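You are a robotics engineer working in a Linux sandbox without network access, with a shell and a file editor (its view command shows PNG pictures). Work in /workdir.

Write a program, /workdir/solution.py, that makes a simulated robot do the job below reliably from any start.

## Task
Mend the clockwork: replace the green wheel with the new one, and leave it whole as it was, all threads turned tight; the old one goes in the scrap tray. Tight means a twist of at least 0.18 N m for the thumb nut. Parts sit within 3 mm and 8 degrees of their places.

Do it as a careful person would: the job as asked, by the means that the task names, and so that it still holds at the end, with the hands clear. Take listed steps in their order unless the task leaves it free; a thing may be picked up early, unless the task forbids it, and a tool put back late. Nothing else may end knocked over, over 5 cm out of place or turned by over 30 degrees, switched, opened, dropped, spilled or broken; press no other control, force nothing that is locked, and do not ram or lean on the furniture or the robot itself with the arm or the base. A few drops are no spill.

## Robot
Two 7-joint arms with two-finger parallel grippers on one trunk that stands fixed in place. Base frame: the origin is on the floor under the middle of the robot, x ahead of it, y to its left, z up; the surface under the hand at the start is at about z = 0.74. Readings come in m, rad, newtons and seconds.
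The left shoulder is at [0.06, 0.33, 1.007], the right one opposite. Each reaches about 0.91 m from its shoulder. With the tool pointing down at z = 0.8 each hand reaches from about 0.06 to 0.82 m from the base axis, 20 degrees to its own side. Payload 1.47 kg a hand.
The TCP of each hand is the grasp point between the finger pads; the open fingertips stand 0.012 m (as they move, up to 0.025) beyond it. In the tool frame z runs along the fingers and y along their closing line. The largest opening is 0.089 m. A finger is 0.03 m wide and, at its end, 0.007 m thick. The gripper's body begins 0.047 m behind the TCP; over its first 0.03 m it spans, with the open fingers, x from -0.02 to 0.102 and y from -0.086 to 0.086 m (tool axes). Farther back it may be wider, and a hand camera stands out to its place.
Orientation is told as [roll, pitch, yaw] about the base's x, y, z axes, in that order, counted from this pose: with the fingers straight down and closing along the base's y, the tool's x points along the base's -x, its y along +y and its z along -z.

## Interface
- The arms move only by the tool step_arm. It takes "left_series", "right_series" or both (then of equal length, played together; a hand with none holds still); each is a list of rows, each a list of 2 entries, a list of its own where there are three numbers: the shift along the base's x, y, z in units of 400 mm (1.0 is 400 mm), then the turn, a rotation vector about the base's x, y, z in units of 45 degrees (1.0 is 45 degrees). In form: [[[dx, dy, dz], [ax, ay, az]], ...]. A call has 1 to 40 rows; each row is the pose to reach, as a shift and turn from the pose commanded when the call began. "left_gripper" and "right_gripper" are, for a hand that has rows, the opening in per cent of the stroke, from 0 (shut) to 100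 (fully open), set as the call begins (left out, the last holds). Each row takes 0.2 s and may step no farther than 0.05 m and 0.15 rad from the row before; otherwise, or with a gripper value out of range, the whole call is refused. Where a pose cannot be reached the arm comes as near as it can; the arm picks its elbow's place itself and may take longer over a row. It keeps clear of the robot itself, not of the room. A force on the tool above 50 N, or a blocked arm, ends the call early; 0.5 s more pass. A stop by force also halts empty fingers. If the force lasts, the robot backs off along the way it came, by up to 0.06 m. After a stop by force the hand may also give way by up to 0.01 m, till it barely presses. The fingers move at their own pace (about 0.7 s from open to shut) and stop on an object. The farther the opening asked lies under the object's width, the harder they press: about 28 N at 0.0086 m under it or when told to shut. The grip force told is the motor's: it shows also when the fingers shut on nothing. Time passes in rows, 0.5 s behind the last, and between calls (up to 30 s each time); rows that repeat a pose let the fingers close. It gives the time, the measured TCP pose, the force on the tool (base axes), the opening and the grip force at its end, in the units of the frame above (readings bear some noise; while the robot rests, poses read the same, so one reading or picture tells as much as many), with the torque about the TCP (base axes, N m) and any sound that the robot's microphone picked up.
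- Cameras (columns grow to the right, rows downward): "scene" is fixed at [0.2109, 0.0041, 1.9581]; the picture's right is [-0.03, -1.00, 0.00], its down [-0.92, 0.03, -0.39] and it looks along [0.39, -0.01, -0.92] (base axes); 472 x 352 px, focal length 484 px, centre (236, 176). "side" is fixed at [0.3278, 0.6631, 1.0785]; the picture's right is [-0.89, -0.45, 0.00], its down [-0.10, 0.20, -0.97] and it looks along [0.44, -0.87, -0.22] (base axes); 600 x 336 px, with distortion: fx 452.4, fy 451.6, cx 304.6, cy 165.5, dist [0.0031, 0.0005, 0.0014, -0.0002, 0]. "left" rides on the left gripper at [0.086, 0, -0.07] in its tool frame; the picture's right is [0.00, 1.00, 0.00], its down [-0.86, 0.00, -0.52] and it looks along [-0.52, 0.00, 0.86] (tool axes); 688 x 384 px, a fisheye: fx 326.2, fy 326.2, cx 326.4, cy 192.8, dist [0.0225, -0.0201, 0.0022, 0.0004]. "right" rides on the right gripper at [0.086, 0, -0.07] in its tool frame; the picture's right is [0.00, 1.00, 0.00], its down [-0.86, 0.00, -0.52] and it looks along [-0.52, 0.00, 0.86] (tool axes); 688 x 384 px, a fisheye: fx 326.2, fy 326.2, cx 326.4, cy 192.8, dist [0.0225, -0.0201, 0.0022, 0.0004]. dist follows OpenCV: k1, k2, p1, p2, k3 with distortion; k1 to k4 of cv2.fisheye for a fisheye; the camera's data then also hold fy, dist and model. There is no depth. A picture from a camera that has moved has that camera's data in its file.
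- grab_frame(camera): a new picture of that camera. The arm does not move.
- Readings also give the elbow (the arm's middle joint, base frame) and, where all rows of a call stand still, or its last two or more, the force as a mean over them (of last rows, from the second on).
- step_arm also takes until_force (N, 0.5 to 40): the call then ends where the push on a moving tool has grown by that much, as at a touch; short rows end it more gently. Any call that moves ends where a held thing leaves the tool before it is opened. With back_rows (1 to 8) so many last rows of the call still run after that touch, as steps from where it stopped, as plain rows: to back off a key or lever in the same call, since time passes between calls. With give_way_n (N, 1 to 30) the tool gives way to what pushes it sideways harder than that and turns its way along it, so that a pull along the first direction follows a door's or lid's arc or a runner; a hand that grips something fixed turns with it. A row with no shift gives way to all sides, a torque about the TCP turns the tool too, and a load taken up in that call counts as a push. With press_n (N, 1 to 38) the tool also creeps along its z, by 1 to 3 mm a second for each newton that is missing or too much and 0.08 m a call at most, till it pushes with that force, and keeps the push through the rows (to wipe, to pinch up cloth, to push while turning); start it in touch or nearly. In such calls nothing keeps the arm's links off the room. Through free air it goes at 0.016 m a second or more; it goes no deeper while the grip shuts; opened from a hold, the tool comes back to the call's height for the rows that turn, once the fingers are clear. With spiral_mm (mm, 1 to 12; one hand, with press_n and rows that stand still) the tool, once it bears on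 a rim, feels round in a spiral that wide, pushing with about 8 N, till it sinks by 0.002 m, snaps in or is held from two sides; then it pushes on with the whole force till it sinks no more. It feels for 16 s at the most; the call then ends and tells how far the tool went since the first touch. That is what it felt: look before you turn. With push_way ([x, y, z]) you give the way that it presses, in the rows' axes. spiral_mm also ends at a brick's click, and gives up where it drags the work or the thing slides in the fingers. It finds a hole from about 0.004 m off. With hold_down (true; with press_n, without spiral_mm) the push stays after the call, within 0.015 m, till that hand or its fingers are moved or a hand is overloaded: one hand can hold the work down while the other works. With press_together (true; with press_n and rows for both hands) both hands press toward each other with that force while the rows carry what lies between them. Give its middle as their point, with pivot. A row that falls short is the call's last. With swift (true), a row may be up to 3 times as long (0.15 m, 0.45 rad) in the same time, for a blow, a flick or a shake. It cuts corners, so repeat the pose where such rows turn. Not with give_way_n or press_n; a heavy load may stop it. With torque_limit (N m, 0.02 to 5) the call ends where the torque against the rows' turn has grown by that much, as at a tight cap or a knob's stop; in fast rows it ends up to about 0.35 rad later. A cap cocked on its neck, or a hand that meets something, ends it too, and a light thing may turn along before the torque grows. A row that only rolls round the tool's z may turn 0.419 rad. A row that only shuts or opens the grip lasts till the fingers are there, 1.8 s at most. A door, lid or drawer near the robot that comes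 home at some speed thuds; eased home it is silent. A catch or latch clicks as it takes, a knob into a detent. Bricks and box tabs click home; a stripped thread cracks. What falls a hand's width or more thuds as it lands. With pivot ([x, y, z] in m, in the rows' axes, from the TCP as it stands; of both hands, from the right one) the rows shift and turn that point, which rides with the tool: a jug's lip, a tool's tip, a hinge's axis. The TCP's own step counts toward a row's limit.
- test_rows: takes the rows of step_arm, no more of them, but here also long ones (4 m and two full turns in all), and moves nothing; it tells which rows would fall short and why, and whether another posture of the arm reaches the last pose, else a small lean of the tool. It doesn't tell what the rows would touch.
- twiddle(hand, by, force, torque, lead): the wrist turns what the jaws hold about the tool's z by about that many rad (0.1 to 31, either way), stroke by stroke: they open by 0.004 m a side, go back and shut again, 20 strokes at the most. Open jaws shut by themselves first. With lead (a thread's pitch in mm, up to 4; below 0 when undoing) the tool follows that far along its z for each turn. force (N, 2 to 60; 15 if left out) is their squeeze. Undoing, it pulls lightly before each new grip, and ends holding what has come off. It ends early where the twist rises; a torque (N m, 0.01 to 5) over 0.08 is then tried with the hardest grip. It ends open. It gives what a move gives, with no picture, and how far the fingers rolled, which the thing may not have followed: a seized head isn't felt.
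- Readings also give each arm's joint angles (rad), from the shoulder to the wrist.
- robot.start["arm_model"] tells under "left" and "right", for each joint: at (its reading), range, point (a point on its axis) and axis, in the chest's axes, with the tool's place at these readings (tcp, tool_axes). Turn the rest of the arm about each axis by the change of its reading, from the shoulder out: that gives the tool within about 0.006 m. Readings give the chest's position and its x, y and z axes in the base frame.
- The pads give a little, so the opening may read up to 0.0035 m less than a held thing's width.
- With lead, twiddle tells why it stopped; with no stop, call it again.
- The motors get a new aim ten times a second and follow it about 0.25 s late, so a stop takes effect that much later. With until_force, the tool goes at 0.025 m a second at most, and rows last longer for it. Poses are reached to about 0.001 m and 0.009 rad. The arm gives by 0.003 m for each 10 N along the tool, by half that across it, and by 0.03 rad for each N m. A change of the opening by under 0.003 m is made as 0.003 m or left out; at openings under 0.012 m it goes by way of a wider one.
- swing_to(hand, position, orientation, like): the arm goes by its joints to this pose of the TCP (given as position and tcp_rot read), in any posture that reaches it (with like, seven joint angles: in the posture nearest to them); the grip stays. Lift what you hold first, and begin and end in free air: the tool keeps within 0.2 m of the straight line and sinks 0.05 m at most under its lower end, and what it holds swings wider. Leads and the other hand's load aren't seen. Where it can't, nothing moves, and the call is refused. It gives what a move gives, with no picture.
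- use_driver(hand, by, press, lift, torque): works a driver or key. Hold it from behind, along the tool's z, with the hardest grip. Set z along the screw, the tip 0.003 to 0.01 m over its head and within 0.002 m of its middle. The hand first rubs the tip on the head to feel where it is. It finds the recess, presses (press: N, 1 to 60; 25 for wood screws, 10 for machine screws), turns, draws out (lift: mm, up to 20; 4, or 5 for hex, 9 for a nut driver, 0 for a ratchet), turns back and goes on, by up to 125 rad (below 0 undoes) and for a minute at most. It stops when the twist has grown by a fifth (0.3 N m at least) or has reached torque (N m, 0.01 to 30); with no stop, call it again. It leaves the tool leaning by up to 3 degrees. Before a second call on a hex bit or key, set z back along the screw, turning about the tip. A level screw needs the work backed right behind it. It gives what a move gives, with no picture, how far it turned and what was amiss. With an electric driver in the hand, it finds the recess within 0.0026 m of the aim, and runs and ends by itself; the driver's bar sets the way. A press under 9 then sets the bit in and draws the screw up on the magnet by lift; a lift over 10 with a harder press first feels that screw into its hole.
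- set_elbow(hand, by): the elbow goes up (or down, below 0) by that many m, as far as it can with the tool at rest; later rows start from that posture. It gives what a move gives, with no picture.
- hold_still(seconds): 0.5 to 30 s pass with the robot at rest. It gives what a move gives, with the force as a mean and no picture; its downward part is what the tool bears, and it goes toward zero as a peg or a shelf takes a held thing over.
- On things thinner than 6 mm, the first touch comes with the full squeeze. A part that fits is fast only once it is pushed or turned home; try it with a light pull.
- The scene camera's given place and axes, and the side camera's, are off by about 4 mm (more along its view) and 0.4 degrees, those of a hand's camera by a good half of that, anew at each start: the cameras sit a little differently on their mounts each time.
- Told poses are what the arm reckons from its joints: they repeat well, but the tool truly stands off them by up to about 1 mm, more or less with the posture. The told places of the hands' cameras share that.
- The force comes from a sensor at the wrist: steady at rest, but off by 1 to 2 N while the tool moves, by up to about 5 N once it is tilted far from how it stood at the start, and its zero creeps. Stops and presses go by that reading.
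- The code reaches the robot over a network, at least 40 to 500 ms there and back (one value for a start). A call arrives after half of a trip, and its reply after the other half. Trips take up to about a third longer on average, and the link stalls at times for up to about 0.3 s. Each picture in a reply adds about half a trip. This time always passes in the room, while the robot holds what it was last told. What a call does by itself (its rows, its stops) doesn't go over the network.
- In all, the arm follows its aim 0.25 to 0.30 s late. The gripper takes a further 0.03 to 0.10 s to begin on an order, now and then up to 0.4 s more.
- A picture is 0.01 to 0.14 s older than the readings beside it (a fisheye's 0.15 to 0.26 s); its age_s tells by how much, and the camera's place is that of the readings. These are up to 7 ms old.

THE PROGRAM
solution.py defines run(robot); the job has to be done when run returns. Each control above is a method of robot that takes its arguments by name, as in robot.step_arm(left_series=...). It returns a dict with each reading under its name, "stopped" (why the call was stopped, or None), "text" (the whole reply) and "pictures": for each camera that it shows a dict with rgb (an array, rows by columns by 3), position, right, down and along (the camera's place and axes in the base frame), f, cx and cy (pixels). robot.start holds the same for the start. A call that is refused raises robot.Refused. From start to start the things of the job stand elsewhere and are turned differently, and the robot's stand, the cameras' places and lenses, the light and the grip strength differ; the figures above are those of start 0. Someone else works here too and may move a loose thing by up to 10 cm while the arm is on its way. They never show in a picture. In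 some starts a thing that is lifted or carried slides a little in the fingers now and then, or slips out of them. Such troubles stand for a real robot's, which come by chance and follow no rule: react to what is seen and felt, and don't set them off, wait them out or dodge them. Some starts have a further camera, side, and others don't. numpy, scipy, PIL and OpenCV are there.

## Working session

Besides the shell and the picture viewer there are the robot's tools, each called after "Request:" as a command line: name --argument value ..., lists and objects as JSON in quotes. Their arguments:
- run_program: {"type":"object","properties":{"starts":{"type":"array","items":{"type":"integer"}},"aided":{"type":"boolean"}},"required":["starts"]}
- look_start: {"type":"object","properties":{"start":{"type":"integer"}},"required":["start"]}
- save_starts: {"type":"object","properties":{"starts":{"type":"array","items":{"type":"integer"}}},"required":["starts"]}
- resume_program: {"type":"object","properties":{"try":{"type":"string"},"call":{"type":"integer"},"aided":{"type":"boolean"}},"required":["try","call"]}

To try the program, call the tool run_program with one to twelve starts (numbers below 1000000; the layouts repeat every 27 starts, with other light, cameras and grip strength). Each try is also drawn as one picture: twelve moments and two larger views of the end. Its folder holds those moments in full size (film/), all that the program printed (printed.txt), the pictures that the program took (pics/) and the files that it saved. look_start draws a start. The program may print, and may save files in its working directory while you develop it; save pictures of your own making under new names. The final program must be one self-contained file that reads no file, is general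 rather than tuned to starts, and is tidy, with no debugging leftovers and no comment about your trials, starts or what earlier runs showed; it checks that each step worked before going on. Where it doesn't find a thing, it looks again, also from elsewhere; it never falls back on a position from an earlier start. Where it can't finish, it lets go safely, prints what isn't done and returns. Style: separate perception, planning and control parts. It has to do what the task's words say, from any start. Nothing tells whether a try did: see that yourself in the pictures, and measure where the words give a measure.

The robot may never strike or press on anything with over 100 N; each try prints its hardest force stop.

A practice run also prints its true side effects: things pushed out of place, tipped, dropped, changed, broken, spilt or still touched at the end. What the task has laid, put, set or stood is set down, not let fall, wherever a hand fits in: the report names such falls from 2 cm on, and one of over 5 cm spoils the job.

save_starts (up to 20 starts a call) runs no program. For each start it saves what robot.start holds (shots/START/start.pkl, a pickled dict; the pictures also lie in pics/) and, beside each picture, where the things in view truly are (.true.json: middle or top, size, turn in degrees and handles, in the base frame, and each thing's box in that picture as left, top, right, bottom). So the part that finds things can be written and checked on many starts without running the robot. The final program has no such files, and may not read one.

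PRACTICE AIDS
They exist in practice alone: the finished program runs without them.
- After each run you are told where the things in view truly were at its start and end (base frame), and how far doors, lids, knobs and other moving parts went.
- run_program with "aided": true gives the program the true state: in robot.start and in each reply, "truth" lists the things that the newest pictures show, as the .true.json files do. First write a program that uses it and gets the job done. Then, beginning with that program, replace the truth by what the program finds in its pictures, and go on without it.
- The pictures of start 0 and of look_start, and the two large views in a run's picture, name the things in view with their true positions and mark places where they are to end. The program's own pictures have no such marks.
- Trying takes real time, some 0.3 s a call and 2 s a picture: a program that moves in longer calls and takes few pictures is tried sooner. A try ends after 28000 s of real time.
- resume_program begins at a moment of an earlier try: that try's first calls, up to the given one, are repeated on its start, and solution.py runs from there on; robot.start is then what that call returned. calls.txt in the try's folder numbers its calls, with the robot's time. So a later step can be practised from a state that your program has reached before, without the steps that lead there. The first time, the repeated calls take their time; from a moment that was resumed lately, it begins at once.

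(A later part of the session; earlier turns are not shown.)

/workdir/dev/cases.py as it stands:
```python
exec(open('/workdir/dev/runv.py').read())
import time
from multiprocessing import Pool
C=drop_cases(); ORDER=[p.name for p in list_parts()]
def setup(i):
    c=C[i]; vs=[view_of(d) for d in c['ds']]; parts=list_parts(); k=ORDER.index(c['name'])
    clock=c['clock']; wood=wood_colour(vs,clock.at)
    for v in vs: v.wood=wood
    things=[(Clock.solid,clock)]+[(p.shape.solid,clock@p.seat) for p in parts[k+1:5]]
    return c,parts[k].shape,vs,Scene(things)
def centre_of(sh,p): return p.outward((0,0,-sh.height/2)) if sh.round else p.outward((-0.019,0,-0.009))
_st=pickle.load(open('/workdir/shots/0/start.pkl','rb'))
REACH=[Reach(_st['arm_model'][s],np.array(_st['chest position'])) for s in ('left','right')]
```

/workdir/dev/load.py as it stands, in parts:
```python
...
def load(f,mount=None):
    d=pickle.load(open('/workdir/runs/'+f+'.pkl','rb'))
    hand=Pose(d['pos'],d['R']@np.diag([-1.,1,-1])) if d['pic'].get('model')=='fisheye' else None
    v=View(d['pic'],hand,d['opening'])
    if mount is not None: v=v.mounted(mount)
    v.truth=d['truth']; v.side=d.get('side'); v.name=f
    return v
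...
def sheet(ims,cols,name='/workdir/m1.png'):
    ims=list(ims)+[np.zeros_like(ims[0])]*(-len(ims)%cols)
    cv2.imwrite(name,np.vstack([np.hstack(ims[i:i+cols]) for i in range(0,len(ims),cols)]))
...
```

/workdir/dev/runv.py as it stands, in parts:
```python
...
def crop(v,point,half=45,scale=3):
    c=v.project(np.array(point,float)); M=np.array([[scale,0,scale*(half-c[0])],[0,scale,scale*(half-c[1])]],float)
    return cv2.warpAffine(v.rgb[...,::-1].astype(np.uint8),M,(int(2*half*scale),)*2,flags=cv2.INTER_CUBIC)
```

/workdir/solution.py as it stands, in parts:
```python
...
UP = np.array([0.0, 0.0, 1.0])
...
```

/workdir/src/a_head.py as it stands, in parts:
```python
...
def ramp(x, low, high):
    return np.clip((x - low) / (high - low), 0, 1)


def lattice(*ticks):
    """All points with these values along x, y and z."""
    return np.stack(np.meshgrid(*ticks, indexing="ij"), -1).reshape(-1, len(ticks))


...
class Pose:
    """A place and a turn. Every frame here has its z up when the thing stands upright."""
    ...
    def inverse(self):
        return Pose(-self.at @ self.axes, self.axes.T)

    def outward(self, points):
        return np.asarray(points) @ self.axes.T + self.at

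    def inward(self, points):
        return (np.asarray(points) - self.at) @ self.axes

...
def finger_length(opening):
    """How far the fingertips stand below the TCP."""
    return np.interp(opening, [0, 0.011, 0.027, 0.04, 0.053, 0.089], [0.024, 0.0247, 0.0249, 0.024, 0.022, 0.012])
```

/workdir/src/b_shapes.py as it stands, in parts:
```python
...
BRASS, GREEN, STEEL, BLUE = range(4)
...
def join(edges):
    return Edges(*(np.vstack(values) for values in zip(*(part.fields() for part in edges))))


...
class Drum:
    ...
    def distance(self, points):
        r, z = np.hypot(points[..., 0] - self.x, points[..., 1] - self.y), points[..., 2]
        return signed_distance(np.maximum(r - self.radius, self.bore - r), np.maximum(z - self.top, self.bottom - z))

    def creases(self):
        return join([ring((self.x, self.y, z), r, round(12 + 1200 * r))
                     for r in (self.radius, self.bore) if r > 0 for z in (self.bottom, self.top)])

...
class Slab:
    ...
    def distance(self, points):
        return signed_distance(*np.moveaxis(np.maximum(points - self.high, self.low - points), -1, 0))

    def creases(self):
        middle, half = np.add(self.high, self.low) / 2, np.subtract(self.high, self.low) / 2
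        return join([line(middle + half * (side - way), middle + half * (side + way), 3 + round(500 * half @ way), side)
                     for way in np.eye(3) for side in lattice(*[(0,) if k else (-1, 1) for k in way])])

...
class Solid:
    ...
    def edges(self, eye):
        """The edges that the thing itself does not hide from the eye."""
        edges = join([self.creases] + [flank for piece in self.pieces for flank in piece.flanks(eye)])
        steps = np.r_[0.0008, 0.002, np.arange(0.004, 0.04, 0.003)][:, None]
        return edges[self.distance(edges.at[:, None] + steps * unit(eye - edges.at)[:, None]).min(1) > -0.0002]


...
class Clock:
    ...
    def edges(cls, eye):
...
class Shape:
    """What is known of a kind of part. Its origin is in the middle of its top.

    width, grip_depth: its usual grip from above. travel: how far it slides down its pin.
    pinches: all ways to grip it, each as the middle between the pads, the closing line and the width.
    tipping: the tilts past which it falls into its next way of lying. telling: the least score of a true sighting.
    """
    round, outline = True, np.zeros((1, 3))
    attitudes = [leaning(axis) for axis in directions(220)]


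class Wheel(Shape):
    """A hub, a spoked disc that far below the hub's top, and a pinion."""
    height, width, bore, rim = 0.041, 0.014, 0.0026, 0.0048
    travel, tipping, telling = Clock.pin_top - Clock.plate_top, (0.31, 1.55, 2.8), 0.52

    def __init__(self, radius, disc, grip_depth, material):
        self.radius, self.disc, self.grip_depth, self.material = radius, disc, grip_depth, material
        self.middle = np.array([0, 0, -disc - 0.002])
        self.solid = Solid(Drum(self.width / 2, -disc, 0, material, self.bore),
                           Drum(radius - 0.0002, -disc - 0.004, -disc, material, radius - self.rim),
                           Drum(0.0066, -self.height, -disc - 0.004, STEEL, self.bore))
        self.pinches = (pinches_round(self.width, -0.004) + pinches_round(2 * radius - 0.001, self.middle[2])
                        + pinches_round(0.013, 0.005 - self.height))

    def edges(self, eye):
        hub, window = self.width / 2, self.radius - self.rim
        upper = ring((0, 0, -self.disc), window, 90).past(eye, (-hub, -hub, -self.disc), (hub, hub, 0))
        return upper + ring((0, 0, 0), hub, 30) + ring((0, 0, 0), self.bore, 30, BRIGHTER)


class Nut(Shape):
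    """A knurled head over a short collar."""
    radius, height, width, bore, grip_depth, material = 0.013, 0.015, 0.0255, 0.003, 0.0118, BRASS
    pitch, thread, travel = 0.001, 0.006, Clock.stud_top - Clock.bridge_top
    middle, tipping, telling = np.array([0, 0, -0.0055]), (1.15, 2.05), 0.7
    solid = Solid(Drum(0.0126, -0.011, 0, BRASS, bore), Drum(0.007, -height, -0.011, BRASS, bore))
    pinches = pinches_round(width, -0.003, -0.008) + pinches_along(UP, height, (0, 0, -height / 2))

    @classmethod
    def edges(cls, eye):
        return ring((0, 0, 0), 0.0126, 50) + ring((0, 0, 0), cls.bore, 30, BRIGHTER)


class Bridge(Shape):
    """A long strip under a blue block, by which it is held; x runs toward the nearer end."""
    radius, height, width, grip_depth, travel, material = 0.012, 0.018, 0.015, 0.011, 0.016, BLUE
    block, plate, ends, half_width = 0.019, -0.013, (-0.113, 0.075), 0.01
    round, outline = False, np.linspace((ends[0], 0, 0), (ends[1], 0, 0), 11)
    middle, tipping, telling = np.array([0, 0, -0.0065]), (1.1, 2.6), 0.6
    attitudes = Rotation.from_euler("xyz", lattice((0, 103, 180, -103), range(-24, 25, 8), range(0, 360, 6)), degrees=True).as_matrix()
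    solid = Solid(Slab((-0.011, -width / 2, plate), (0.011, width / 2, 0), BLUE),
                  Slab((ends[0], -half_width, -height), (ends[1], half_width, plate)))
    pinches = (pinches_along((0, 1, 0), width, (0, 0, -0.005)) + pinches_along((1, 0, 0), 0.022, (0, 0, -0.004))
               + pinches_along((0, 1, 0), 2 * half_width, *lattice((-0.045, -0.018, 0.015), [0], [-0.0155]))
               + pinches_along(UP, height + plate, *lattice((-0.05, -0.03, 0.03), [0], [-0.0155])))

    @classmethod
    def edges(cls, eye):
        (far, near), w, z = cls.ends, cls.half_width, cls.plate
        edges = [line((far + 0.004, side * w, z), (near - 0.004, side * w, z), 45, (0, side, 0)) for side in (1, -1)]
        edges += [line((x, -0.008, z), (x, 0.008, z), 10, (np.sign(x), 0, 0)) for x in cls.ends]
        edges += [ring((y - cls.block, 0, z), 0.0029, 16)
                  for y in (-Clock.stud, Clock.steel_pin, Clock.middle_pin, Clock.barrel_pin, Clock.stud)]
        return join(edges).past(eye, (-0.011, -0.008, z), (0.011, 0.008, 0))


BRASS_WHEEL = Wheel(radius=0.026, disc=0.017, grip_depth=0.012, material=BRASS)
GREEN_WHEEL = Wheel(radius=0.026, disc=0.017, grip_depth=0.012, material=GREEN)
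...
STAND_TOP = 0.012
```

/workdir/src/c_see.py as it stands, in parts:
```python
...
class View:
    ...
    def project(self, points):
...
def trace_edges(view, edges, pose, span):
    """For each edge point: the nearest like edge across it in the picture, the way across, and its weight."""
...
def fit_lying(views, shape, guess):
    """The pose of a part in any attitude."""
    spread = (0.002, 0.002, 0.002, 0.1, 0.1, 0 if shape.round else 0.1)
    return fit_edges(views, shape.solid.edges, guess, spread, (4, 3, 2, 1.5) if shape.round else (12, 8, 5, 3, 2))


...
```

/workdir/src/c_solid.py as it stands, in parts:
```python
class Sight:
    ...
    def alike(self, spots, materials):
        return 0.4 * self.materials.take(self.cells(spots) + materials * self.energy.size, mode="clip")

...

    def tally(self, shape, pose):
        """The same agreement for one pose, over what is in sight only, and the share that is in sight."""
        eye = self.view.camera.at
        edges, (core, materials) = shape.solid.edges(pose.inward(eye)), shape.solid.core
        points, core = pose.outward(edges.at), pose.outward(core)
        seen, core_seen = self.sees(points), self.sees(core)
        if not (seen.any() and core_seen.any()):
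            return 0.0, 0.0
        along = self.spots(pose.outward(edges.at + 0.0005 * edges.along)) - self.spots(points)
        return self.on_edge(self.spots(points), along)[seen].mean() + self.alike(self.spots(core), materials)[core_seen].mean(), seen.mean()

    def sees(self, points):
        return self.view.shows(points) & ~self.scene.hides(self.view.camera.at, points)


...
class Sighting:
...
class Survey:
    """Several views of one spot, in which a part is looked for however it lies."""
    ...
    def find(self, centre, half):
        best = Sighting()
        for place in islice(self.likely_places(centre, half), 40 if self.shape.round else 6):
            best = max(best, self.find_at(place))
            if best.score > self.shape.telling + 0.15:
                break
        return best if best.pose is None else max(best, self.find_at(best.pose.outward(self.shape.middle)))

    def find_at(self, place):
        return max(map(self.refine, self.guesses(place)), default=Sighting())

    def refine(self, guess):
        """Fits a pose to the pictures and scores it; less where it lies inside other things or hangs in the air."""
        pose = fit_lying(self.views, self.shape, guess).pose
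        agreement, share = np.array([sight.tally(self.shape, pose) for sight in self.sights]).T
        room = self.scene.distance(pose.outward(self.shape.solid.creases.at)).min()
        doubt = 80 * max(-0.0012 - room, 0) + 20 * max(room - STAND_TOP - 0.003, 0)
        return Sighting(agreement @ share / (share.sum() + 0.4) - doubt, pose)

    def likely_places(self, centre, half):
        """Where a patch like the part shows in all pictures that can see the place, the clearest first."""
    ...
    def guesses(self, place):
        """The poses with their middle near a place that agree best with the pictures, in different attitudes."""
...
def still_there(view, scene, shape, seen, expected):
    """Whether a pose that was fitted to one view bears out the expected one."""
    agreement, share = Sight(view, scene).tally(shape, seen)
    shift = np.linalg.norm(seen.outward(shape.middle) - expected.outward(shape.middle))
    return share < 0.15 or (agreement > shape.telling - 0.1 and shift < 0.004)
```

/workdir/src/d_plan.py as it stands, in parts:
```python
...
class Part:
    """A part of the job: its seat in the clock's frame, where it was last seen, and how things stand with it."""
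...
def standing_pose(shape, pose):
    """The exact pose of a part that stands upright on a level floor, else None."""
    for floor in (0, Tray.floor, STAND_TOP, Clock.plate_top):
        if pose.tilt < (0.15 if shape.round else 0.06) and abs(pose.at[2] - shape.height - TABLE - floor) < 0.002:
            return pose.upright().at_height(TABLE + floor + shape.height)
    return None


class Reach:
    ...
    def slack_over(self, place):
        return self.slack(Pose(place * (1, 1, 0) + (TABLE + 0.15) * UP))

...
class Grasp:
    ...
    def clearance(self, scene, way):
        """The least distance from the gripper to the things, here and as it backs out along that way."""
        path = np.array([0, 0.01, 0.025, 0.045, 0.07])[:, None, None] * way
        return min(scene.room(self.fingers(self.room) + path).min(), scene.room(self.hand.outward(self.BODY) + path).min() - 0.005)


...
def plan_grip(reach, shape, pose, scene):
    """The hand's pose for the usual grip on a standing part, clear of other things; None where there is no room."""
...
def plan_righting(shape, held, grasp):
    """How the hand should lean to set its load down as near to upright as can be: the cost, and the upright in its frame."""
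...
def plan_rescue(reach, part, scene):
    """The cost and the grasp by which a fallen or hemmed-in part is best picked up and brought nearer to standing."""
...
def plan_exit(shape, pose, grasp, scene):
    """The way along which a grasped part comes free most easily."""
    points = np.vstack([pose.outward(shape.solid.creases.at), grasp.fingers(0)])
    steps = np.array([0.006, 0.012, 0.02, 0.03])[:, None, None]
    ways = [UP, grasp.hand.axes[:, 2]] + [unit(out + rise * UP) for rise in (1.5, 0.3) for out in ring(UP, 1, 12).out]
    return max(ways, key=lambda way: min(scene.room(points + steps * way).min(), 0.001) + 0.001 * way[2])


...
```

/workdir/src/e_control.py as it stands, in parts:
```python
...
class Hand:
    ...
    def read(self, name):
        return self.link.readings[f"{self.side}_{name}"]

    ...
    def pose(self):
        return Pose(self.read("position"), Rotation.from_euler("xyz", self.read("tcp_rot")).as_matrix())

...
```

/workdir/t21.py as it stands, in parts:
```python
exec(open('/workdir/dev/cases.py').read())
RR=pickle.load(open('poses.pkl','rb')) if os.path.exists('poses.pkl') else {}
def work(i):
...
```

```bash
cd /workdir; cat > t22.py <<'E'
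exec(open('/workdir/dev/cases.py').read())
R={r[0]:Pose(r[1],r[2]) for r in pickle.load(open('poses.pkl','rb'))}
ims=[]
for i in (33,46,40):
    c,sh,vs,scene=setup(i); S=Survey(vs,scene,sh); p=R[i]
    F=sorted(map(S.refine,S.guesses(p.outward(sh.middle))),reverse=True)
    print(i,[('%.2f'%f.score,int(np.degrees(f.pose.tilt)),'%.1f'%(1e3*scene.distance(f.pose.outward(sh.solid.creases.at)).min())) for f in F])
    for v in vs:
        s=5;h=30;T=p.outward(sh.middle); im=crop(v,T,half=h,scale=s); cc=v.project(T)
        for q in v.project(p.outward(sh.solid.edges(p.inward(v.camera.at)).at)): cv2.circle(im,tuple((((q-cc)+h)*s).astype(int)),1,(255,255,0),-1)
        ims.append(im)
sheet(ims,4)
for i in (47,48,49):
    c,sh,vs,scene=setup(i); S=Survey(vs,scene,Bridge); t0=time.time(); f=S.find(c['clock'].outward((-0.1,0.05,0)),0.17)
    print(i,f.score,f.pose and (c['clock'].inward(f.pose.at)*1e3,np.degrees(f.pose.tilt)),time.time()-t0)
E
export OMP_NUM_THREADS=1 OPENBLAS_NUM_THREADS=1; python3 t22.py
```

```text
33 [('0.98', 178, '1.2'), ('0.98', 178, '1.2'), ('0.90', 30, '-0.7'), ('0.89', 7, '-2.2'), ('0.89', 1, '-2.2'), ('0.86', 35, '-0.7')]
46 [('1.18', 2, '0.3'), ('1.17', 1, '0.5'), ('1.17', 0, '0.6'), ('1.10', 22, '-0.4'), ('1.06', 24, '-0.6'), ('0.93', 178, '4.0')]
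40 [('1.08', 179, '0.3'), ('1.01', 18, '-1.5'), ('0.99', 17, '-1.6'), ('0.96', 19, '-2.5'), ('0.90', 1, '-3.4'), ('0.74', 157, '-3.6')]
47 0.14190143944886177 (array([-214.95, -113.77,    6.38]), np.float64(115.20971738624289)) 31.042609214782715
48 0.3914463388118735 (array([-35.08,  22.94,  38.77]), np.float64(0.6733996877555172)) 31.897793769836426
49 0.3401597331888879 (array([-36.11,  23.03,  40.58]), np.float64(5.372221003520639)) 31.896249532699585
```

View /workdir/m1.png

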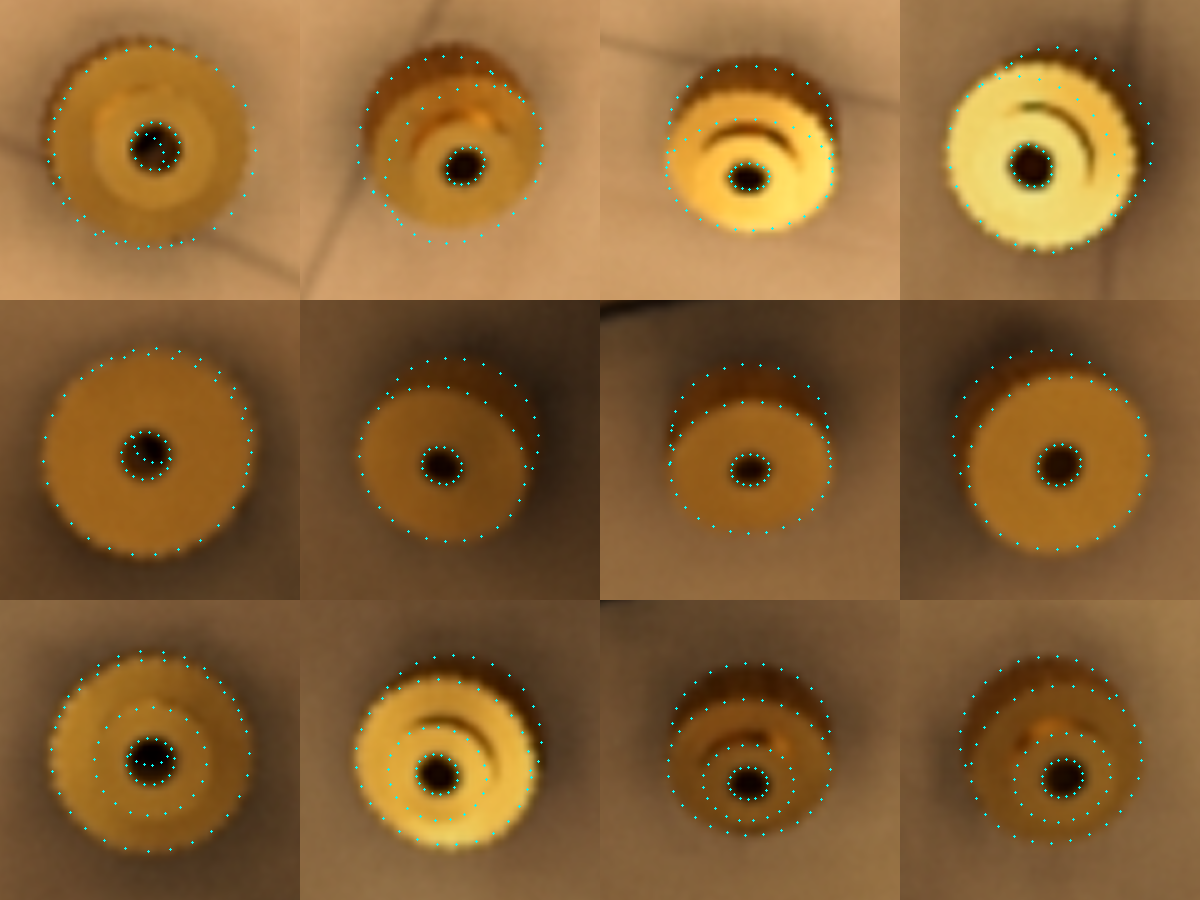

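```bash
cd /workdir; python3 - <<'E'
s=open('src/c_solid.py').read()
i=s.index("    def tally("); j=s.index("    def sees(")
s=s[:i]+'''    def tally(self, shape, pose):
        """A stricter agreement for one pose, over what is in sight only, and the share that is in sight."""
        edges, (core, materials) = shape.solid.edges(pose.inward(self.view.camera.at)), shape.solid.core
        seen, core_seen = self.sees(pose.outward(edges.at)), self.sees(pose.outward(core))
        if not (seen.any() and core_seen.any()):
            return 0.0, 0.0
        edges = edges[seen]
        spots = self.spots(pose.outward(edges.at))
        traced, _, weight = trace_edges(self.view, edges, pose, 3)
        close = (weight > 0) * np.exp(-(np.abs(traced @ (1, 1j) - spots) / 1.5) ** 2)
        on_edge = close * self.on_edge(spots, self.spots(pose.outward(edges.at + 0.0005 * edges.along)) - spots)
        return on_edge.mean() + 0.5 * self.alike(self.spots(pose.outward(core)), materials)[core_seen].mean(), seen.mean()

'''+s[j:]
s=s.replace("doubt = 80 * max(-0.0012 - room, 0) + 20 * max(room - STAND_TOP - 0.003, 0)","doubt = 60 * max(-0.0012 - room, 0) + 0.05 * ramp(room, 0.002, 0.005) + 20 * max(room - STAND_TOP - 0.002, 0)")
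s=s.replace("40 if self.shape.round else 6","self.shape.tries")
open('src/c_solid.py','w').write(s)
s=open('src/b_shapes.py').read()
s=s.replace("    round, outline = True, np.zeros((1, 3))\n","    round, outline, tries = True, np.zeros((1, 3)), 40\n")
s=s.replace("round, outline = False, np.linspace((ends[0], 0, 0), (ends[1], 0, 0), 11)","round, outline, tries = False, np.linspace((ends[0], 0, 0), (ends[1], 0, 0), 11), 4")
s=s.replace('''BRASS_WHEEL =''','''class OverturnedBridge(Bridge):
    """The bridge on its back, where the strip hides the block."""
    material, middle, tries = BRASS, np.array([0, 0, -0.0155]), 40
    attitudes = Rotation.from_euler("xyz", lattice([180], (-9, 0, 9), range(0, 360, 4)), degrees=True).as_matrix()


BRASS_WHEEL =''')
open('src/b_shapes.py','w').write(s)
E
cat > t23.py <<'E'
exec(open('/workdir/dev/cases.py').read())
R={r[0]:Pose(r[1],r[2]) for r in pickle.load(open('poses.pkl','rb'))}
def work(i):
    c,sh,vs,scene=setup(i); S=Survey(vs,scene,sh); p=R[i]; mid=p.outward(sh.middle)
    F=sorted(map(S.refine,S.guesses(mid)),reverse=True); b=F[0]
    other=max([f for f in F if f.pose.axes[:,2]@b.pose.axes[:,2]<0.9],default=Sighting())
    far=max([S.find_at(q) for q in islice((q for q in S.likely_places(c['place'],0.17) if np.linalg.norm(q-mid)>0.035),14 if sh.round else 1)],default=Sighting())
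    one=[S.sights[k].tally(sh,fit_lying([v],sh,b.pose).pose) for k,v in enumerate(vs)]
    return '%d %s T%s best %.2f %d | other %.2f %d | far %.2f %s | one %s'%(i,c['name'][:5],c['t'] and c['t']['tilt'],b.score,np.degrees(b.pose.tilt),other.score,np.degrees(other.pose.tilt) if other.pose else -1,far.score,far.pose and np.round(c['clock'].inward(far.pose.at)*1e3).astype(int),' '.join('%.2f/%.1f'%o for o in one))
with Pool(2) as P:
    for s in P.imap(work,sorted(R,key=lambda i:C[i]['name'].replace('left','right'))): print(s,flush=True)
for i in (47,48,49):
    c,sh,vs,scene=setup(i); S=Survey(vs,scene,OverturnedBridge); t0=time.time(); Bridge.telling=0.35; f=S.find(c['clock'].outward((-0.1,0.05,0)),0.17)
    print(i,f.score,f.pose and (c['clock'].inward(f.pose.at)*1e3,np.degrees(f.pose.tilt)),time.time()-t0)
E
export OMP_NUM_THREADS=1 OPENBLAS_NUM_THREADS=1; timeout 575 python3 t23.py
```

```text
12 bridg TNone best 0.65 0 | other -0.04 106 | far 0.05 [ 56 -43  29] | one 0.84/0.2 0.82/1.0 0.83/1.0 0.58/1.0
24 bridg T103 best 0.69 103 | other 0.39 173 | far 0.09 [ 68 -43  55] | one 0.92/1.0 0.83/0.9 0.63/0.9 0.87/1.0
30 bridg T0 best 0.67 0 | other 0.07 179 | far 0.00 None | one 0.80/0.5 0.88/1.0 0.85/1.0 0.64/0.9
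41 bridg T0 best 0.67 0 | other 0.11 165 | far 0.00 None | one 0.84/1.0 0.76/0.8 0.80/0.9 0.63/1.0
52 bridg T0 best 0.62 0 | other 0.42 168 | far 0.04 [ 67 -55  43] | one 0.71/1.0 0.77/0.8 0.68/1.0 0.73/1.0
3 green T47 best 0.51 46 | other 0.39 132 | far 0.10 [-161   21   31] | one 0.58/1.0 0.59/1.0 0.56/1.0 0.59/1.0
8 green T48 best 0.51 48 | other 0.38 131 | far 0.11 [-123    7   16] | one 0.59/1.0 0.53/1.0 0.68/1.0 0.49/1.0
14 green TNone best 0.52 0 | other 0.37 179 | far 0.13 [-34   8  63] | one 0.65/1.0 0.65/1.0 0.56/1.0 0.55/1.0
26 green T138 best 0.38 134 | other 0.26 41 | far 0.11 [-46 -91  57] | one 0.39/1.0 0.55/0.3 0.42/1.0 0.61/1.0
32 green TNone best 0.53 36 | other 0.40 142 | far 0.13 [-94  29  17] | one 0.68/1.0 0.66/1.0 0.55/1.0 0.53/1.0
43 green T139 best 0.48 139 | other 0.31 39 | far 0.16 [-61  41  61] | one 0.54/1.0 0.63/1.0 0.49/1.0 0.52/1.0
48 green TNone best 0.54 0 | other 0.43 177 | far 0.15 [-36  20  59] | one 0.62/1.0 0.63/1.0 0.54/1.0 0.68/1.0
4 new w T48 best 0.44 48 | other 0.23 132 | far 0.22 [ 5 50 65] | one 0.51/0.4 0.51/1.0 0.56/1.0 0.00/0.0
9 new w T139 best 0.56 138 | other 0.45 41 | far 0.20 [-112   74   22] | one 0.57/1.0 0.73/1.0 0.67/1.0 0.54/1.0
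15 new w TNone best 0.48 47 | other 0.35 136 | far 0.25 [ 8 54 62] | one 0.59/1.0 0.52/1.0 0.50/1.0 0.55/1.0
27 new w T48 best 0.49 47 | other 0.39 135 | far 0.40 [-60  50  37] | one 0.52/1.0 0.69/1.0 0.52/1.0 0.43/1.0
44 new w T47 best 0.51 46 | other 0.47 132 | far 0.19 [-17  56  40] | one 0.65/1.0 0.55/1.0 0.00/0.0 0.71/1.0
55 new w T47 best 0.42 46 | other 0.24 138 | far 0.23 [ -8 -47  49] | one 0.46/1.0 0.51/1.0 0.51/1.0 0.40/1.0
0 left  T90 best 0.52 90 | other 0.36 67 | far 0.39 [ 84 -40  41] | one 0.36/1.0 0.77/1.0 0.78/1.0 0.51/1.0
1 right T90 best 0.64 90 | other 0.52 88 | far 0.58 [-109   78   13] | one 0.88/1.0 0.42/1.0 0.56/0.9 0.88/0.9
5 left  TNone best 0.80 178 | other 0.64 10 | far 0.35 [  5 178  33] | one 1.03/1.0 0.90/1.0 0.80/1.0 0.89/1.0
6 right TNone best 0.74 178 | other 0.45 1 | far 0.36 [ 88 -44  37] | one 1.03/0.5 0.94/0.4 0.75/0.6 0.82/1.0
10 left  TNone best 0.73 179 | other 0.65 13 | far 0.39 [-25  13  54] | one 1.02/1.0 0.85/1.0 0.62/1.0 0.85/1.0
11 right TNone best 0.63 90 | other 0.47 72 | far 0.74 [-67  52   3] | one 0.48/0.9 0.75/1.0 0.87/1.0 0.74/1.0
16 left  T90 best 0.57 89 | other 0.45 85 | far 0.34 [-49 256  17] | one 0.61/1.0 0.66/1.0 0.68/1.0 0.80/0.5
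22 left  T180 best 0.84 179 | other 0.63 15 | far 0.36 [ -2 205  11] | one 0.98/1.0 0.94/1.0 0.97/1.0 0.88/1.0
23 right T180 best 0.82 179 | other 0.61 26 | far 0.38 [88 39 42] | one 0.93/1.0 0.91/1.0 0.90/1.0 0.93/1.0
28 left  TNone best 0.78 179 | other 0.64 15 | far 0.36 [-53 200  20] | one 1.00/1.0 0.89/1.0 0.70/1.0 0.92/1.0
29 right TNone best 0.86 179 | other 0.61 22 | far 0.58 [ -58 -128   13] | one 1.04/1.0 1.00/0.4 0.99/1.0 0.95/1.0
33 left  TNone best 0.78 178 | other 0.65 1 | far 0.40 [ 78 195  31] | one 0.90/1.0 0.94/1.0 0.88/1.0 0.76/1.0
34 right TNone best 0.62 175 | other 0.57 0 | far 0.37 [21 20 67] | one 0.86/1.0 0.66/1.0 0.84/0.8 0.00/0.0
39 left  T137 best 0.76 138 | other 0.49 42 | far 0.36 [-118  233   18] | one 0.77/1.0 0.94/1.0 0.92/0.8 0.86/1.0
40 right T180 best 0.85 179 | other 0.66 18 | far 0.60 [-21  63  34] | one 0.92/1.0 0.97/1.0 0.96/1.0 0.97/1.0
45 left  TNone best 0.77 178 | other 0.59 24 | far 0.35 [-121  128   19] | one 0.86/1.0 0.95/1.0 0.87/0.8 0.87/1.0
46 right TNone best 0.92 1 | other 0.57 178 | far 0.72 [-70  82   2] | one 1.02/1.0 1.06/1.0 1.03/1.0 1.04/1.0
2 steel T60 best 0.37 60 | other 0.23 135 | far 0.26 [60  0 35] | one 0.00/0.0 0.47/1.0 0.48/1.0 0.41/1.0
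7 steel T0 best 0.54 0 | other 0.33 170 | far 0.22 [65 -2 35] | one 0.65/1.0 0.55/1.0 0.62/1.0 0.66/1.0
13 steel TNone best 0.53 0 | other 0.29 28 | far 0.31 [-255  -14   22] | one 0.67/1.0 0.57/1.0 0.62/1.0 0.71/1.0
25 steel T60 best 0.47 60 | other 0.19 102 | far 0.24 [61 -4 33] | one 0.73/1.0 0.73/1.0 0.40/0.9 0.49/1.0
31 steel T60 best 0.45 59 | other 0.22 80 | far 0.38 [ 131 -116   50] | one 0.54/1.0 0.66/0.9 0.42/1.0 0.44/1.0
42 steel T50 best 0.38 50 | other 0.23 125 | far 0.32 [-278  -49   24] | one 0.48/1.0 0.40/1.0 0.50/1.0 0.44/1.0
47 steel TNone best 0.57 57 | other 0.36 143 | far 0.34 [ 58 -15  53] | one 0.52/1.0 0.70/1.0 0.78/0.6 0.82/0.4
53 steel T0 best 0.27 47 | other 0.24 137 | far 0.34 [155  98  13] | one 0.31/1.0 0.30/1.0 0.00/0.0 0.64/1.0
47 0.7621026433495105 (array([-174.52,   52.93,    1.81]), np.float64(172.35498578123764)) 15.08229112625122
48 0.7526810389179043 (array([-174.32,   52.49,    2.11]), np.float64(172.49984969995512)) 9.739813804626465
49 0.6833293667337933 (array([-174.8 ,   52.45,    1.91]), np.float64(172.46374197475026)) 7.624629974365234
```

```bash
cd /workdir; cat > t24.py <<'E'
exec(open('/workdir/dev/cases.py').read())
R={r[0]:Pose(r[1],r[2]) for r in pickle.load(open('poses.pkl','rb'))}
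ims=[]
for i in (42,47,25,9,43):
    c,sh,vs,scene=setup(i); p=R[i]
    for v in vs:
        s=3.3;h=52;T=p.outward(sh.middle); im=crop(v,T,half=h,scale=s); cc=v.project(T)
        for q in v.project(p.outward(sh.solid.edges(p.inward(v.camera.at)).at)): cv2.circle(im,tuple((((q-cc)+h)*s).astype(int)),1,(255,255,0),-1)
        ims.append(im)
sheet(ims,4)
E
python3 t24.py
```

```text
(no output)
```

View /workdir/m1.png

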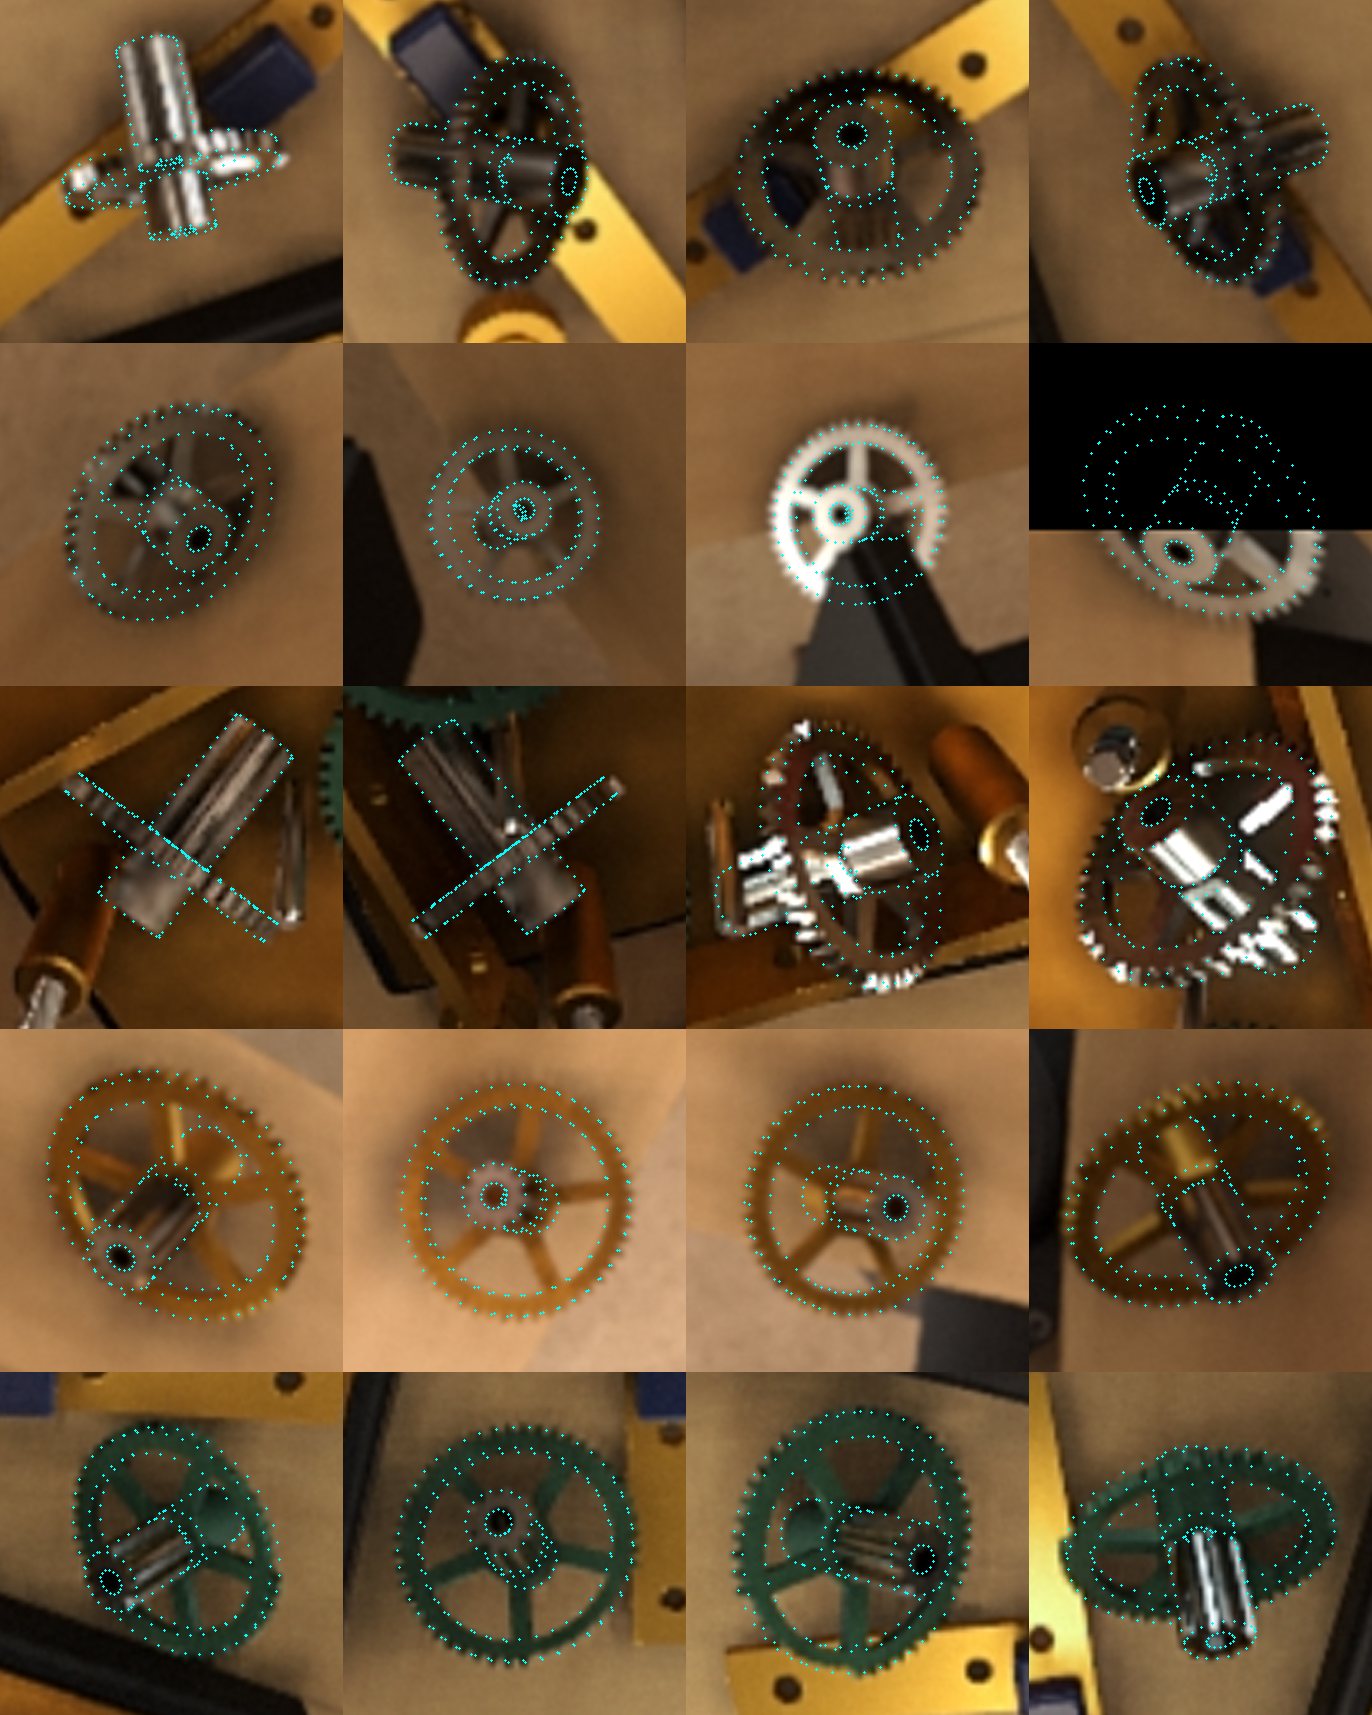

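```bash
cd /workdir; sed -i 's/Drum(0.0066, -self.height/Drum(0.0069, -self.height/; s/(0.31, 1.55, 2.8), 0.52/(0.31, 1.55, 2.8), 0.34/; s/(1.15, 2.05), 0.7$/(1.15, 2.05), 0.44/; s/(1.1, 2.6), 0.6$/(1.1, 2.6), 0.45/; s/pinches_round(0.013, 0.005/pinches_round(0.0138, 0.005/' src/b_shapes.py; sed -i 's/shape.telling + 0.15/shape.telling + 0.1/; s/shape.telling - 0.1 and/shape.telling - 0.08 and/' src/c_solid.py
cat > t25.py <<'E'
exec(open('/workdir/dev/cases.py').read())
R={r[0]:Pose(r[1],r[2]) for r in pickle.load(open('poses.pkl','rb'))}
def work(i):
    if i==99:
        c,sh,vs,scene=setup(47); sh=Bridge; p=Survey(vs,scene,OverturnedBridge).find(c['clock'].outward((-0.1,0.05,0)),0.17).pose; name='bridge'
    else:
        c,sh,vs,scene=setup(i); S=Survey(vs,scene,sh); p=S.find_at(R[i].outward(sh.middle)).pose; name=c['name']
    part=Part(name,sh,None,p); reach=max(REACH,key=lambda r:r.slack_over(p.at)); t0=time.time()
    out='%d %s %s t%d'%(i,name[:5],np.round(c['clock'].inward(centre_of(sh,p))*1e3).astype(int),np.degrees(p.tilt))
    st=standing_pose(sh,p)
    if st is not None:
        g=plan_grip(reach,sh,st,scene); out+=' standing %s'%(g and '%.2f'%g.yaw)
        if g is not None: return out
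    cost,g=plan_rescue(reach,part,scene)
    if g is None: return out+' NONE %.0fs'%(time.time()-t0)
    held=g.hand.inverse()@p; rc,up=plan_righting(sh,held,g); u=g.hand.axes[2]
    way=plan_exit(sh,p,g,scene)
    return out+' cost %.2f w%.0f room%.0f pick p%d r%d sw%.1f | place p%d r%d after %d (%.2f) clr %.1f mid %s exit %s %.0fs'%(cost,g.width*1e3,g.room*1e3,np.degrees(np.arctan2(u[0],u[2])),np.degrees(np.arcsin(u[1])),(reach.sign*g.hand.yaw)%(2*np.pi),np.degrees(np.arctan2(up[0],up[2])),np.degrees(np.arcsin(up[1])),np.degrees(np.arccos(min(up@held.axes[:,2],1))),rc,1e3*g.clearance(scene,g.hand.axes[:,2]),np.round((held.outward(sh.middle)+finger_length(g.width)*UP)*1e3).astype(int),np.round(way,1),time.time()-t0)
with Pool(2) as P:
    for s in P.imap(work,[int(a) for a in sys.argv[1:]] or sorted([i for i in R if i not in (52,53)],key=lambda i:C[i]['name'].replace('left','right'))+[99]): print(s,flush=True)
E
export OMP_NUM_THREADS=1 OPENBLAS_NUM_THREADS=1; timeout 575 python3 t25.py
```

```text
12 bridg [-131    6    9] t0 standing 1.75
24 bridg [-39  -7  35] t103 cost 1.47 w22 room6 pick p-24 r0 sw3.3 | place p29 r0 after 49 (0.71) clr 3.8 mid [-10   0   2] exit [0. 0. 1.] 0s
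30 bridg [-125   24   10] t0 standing 1.49
41 bridg [-99 -21  10] t0 standing 1.92
3 green [-140  -16   19] t46 cost 0.18 w51 room6 pick p-31 r0 sw3.4 | place p14 r0 after 0 (0.06) clr 63.6 mid [0 0 8] exit [0. 0. 1.] 2s
8 green [-134  -18   19] t48 cost 0.15 w51 room6 pick p-31 r2 sw2.8 | place p16 r0 after 0 (0.07) clr 55.6 mid [0 0 8] exit [0. 0. 1.] 2s
14 green [-33   9  47] t0 standing -2.97
26 green [ -86 -115   21] t133 cost 1.87 w14 room6 pick p24 r5 sw1.3 | place p-55 r0 after 54 (1.72) clr 12.9 mid [-16   0   2] exit [0. 0. 1.] 2s
32 green [-113    6   21] t36 cost 0.08 w51 room6 pick p-31 r0 sw2.9 | place p4 r0 after 0 (0.02) clr 35.5 mid [0 0 8] exit [0. 0. 1.] 3s
43 green [-86  43  20] t139 cost 1.88 w14 room6 pick p31 r3 sw5.1 | place p-55 r0 after 52 (1.71) clr 10.6 mid [-16   0   3] exit [0. 0. 1.] 2s
48 green [-31  15  47] t0 standing -2.97
4 new w [-15 265  20] t48 cost 0.30 w51 room6 pick p0 r2 sw3.5 | place p-48 r0 after 0 (0.21) clr 89.8 mid [0 0 8] exit [0. 0. 1.] 2s
9 new w [-199  138   21] t139 cost 1.95 w14 room6 pick p31 r-9 sw5.5 | place p-55 r0 after 53 (1.71) clr 116.6 mid [-16   0   3] exit [0. 0. 1.] 2s
15 new w [-52 126  19] t47 cost 0.13 w14 room6 pick p-31 r-2 sw2.9 | place p15 r0 after 0 (0.07) clr 6.1 mid [-4  0 -6] exit [0. 0. 1.] 2s
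27 new w [-205   65   19] t47 cost 0.25 w14 room6 pick p0 r1 sw2.2 | place p-47 r0 after 0 (0.21) clr 83.1 mid [11  0 -2] exit [0. 0. 1.] 2s
44 new w [140 122  19] t46 cost 0.14 w14 room6 pick p-31 r3 sw2.8 | place p14 r0 after 0 (0.06) clr 4.6 mid [-4  0 -7] exit [0. 0. 1.] 1s
55 new w [-93 -39  19] t46 cost 0.21 w51 room6 pick p24 r1 sw0.6 | place p-22 r0 after 0 (0.10) clr 6.0 mid [0 0 8] exit [0. 0. 1.] 2s
0 left  [-102   76   13] t90 cost 0.71 w26 room6 pick p-24 r1 sw2.8 | place p29 r0 after 36 (0.45) clr 26.8 mid [2 0 4] exit [0. 0. 1.] 1s
1 right [  -7 -121   12] t90 cost 2.89 w15 room6 pick p-15 r0 sw2.1 | place p0 r24 after 66 (1.68) clr 2.7 mid [-12   2   3] exit [0. 0. 1.] 1s
5 left  [-70  65   8] t178 cost 3.87 w26 room6 pick p0 r0 sw0.3 | place p-55 r-24 after 120 (3.31) clr 4.4 mid [12  0  3] exit [0. 0. 1.] 2s
6 right [-69  64   8] t178 cost 4.46 w26 room6 pick p8 r1 sw0.4 | place p-55 r-24 after 113 (3.12) clr 2.5 mid [12  0  0] exit [0. 0. 1.] 2s
10 left  [-68  52   8] t179 cost 4.34 w26 room6 pick p0 r0 sw0.3 | place p-55 r24 after 122 (3.32) clr 2.1 mid [12  0  3] exit [0. 0. 1.] 2s
11 right [-106  -86   14] t90 cost 0.65 w26 room6 pick p-8 r1 sw3.1 | place p29 r0 after 52 (0.59) clr 12.5 mid [-2  0  8] exit [0. 0. 1.] 1s
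16 left  [-26 192  13] t89 cost 0.69 w26 room6 pick p-24 r0 sw3.1 | place p29 r0 after 35 (0.44) clr 29.8 mid [2 0 4] exit [0. 0. 1.] 1s
22 left  [-61 136   8] t179 cost 3.29 w26 room6 pick p31 r0 sw5.5 | place p-45 r0 after 103 (2.34) clr 8.5 mid [-9  0  0] exit [0. 0. 1.] 2s
23 right [ -33 -128    8] t179 cost 3.43 w26 room6 pick p24 r0 sw4.8 | place p-55 r0 after 100 (2.30) clr 2.5 mid [-5  0  0] exit [0. 0. 1.] 2s
28 left  [-74  13   8] t179 cost 3.71 w26 room6 pick p16 r0 sw0.4 | place p-54 r-8 after 108 (2.52) clr 1.8 mid [3 0 0] exit [0. 0. 1.] 2s
29 right [-75  12   8] t179 cost 3.80 w26 room6 pick p15 r0 sw0.4 | place p-54 r-8 after 109 (2.62) clr 1.7 mid [3 0 0] exit [0. 0. 1.] 2s
33 left  [-157   76    9] t178 cost 2.91 w26 room6 pick p24 r0 sw0.3 | place p-50 r0 after 104 (2.24) clr 79.5 mid [-5  0  0] exit [0. 0. 1.] 2s
34 right [-157   75   11] t175 cost 2.65 w26 room6 pick p15 r0 sw4.9 | place p-55 r0 after 104 (2.19) clr 50.6 mid [-1  0  3] exit [0. 0. 1.] 2s
39 left  [-26  67  40] t138 cost 3.23 w26 room6 pick p0 r12 sw2.8 | place p-35 r0 after 104 (2.41) clr 3.5 mid [-14   0   3] exit [0. 0. 1.] 3s
40 right [-89 -71   8] t179 cost 3.20 w26 room6 pick p31 r0 sw5.4 | place p-45 r0 after 102 (2.33) clr 4.2 mid [-9  0  0] exit [0. 0. 1.] 2s
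45 left  [-70  83   8] t178 cost 3.86 w26 room6 pick p0 r0 sw0.3 | place p-55 r24 after 120 (3.31) clr 4.5 mid [12  0  3] exit [0. 0. 1.] 2s
46 right [-87 -72   8] t1 standing -0.35
2 steel [-196 -121   16] t55 cost 0.48 w45 room6 pick p-32 r4 sw2.0 | place p23 r0 after 0 (0.38) clr 106.6 mid [4 0 8] exit [0. 0. 1.] 2s
7 steel [-21 -53  47] t0 standing -1.75
13 steel [-122  -37   26] t0 standing 1.57
25 steel [ -8 -50  43] t60 cost 0.60 w45 room6 pick p-31 r0 sw1.2 | place p28 r0 after 0 (0.40) clr 5.1 mid [0 0 8] exit [0. 0. 1.] 2s
31 steel [-19 -52  43] t58 cost 0.89 w14 room6 pick p-24 r-3 sw0.9 | place p29 r0 after 4 (0.49) clr 3.8 mid [-13   0   1] exit [-0.4  0.4  0.8] 3s
42 steel [-104  -25   18] t49 cost 0.64 w45 room6 pick p-8 r-1 sw3.3 | place p-55 r0 after 2 (0.56) clr 12.4 mid [0 0 8] exit [0. 0. 1.] 2s
47 steel [-219 -123   16] t54 cost 0.55 w45 room6 pick p0 r0 sw2.4 | place p-54 r0 after 0 (0.52) clr 81.0 mid [0 0 8] exit [0. 0. 1.] 2s
99 bridg [-155   52    8] t172 cost 3.55 w20 room6 pick p0 r-2 sw3.1 | place p0 r-24 after 155 (3.46) clr 34.6 mid [19  0  1] exit [0. 0. 1.] 0s
```

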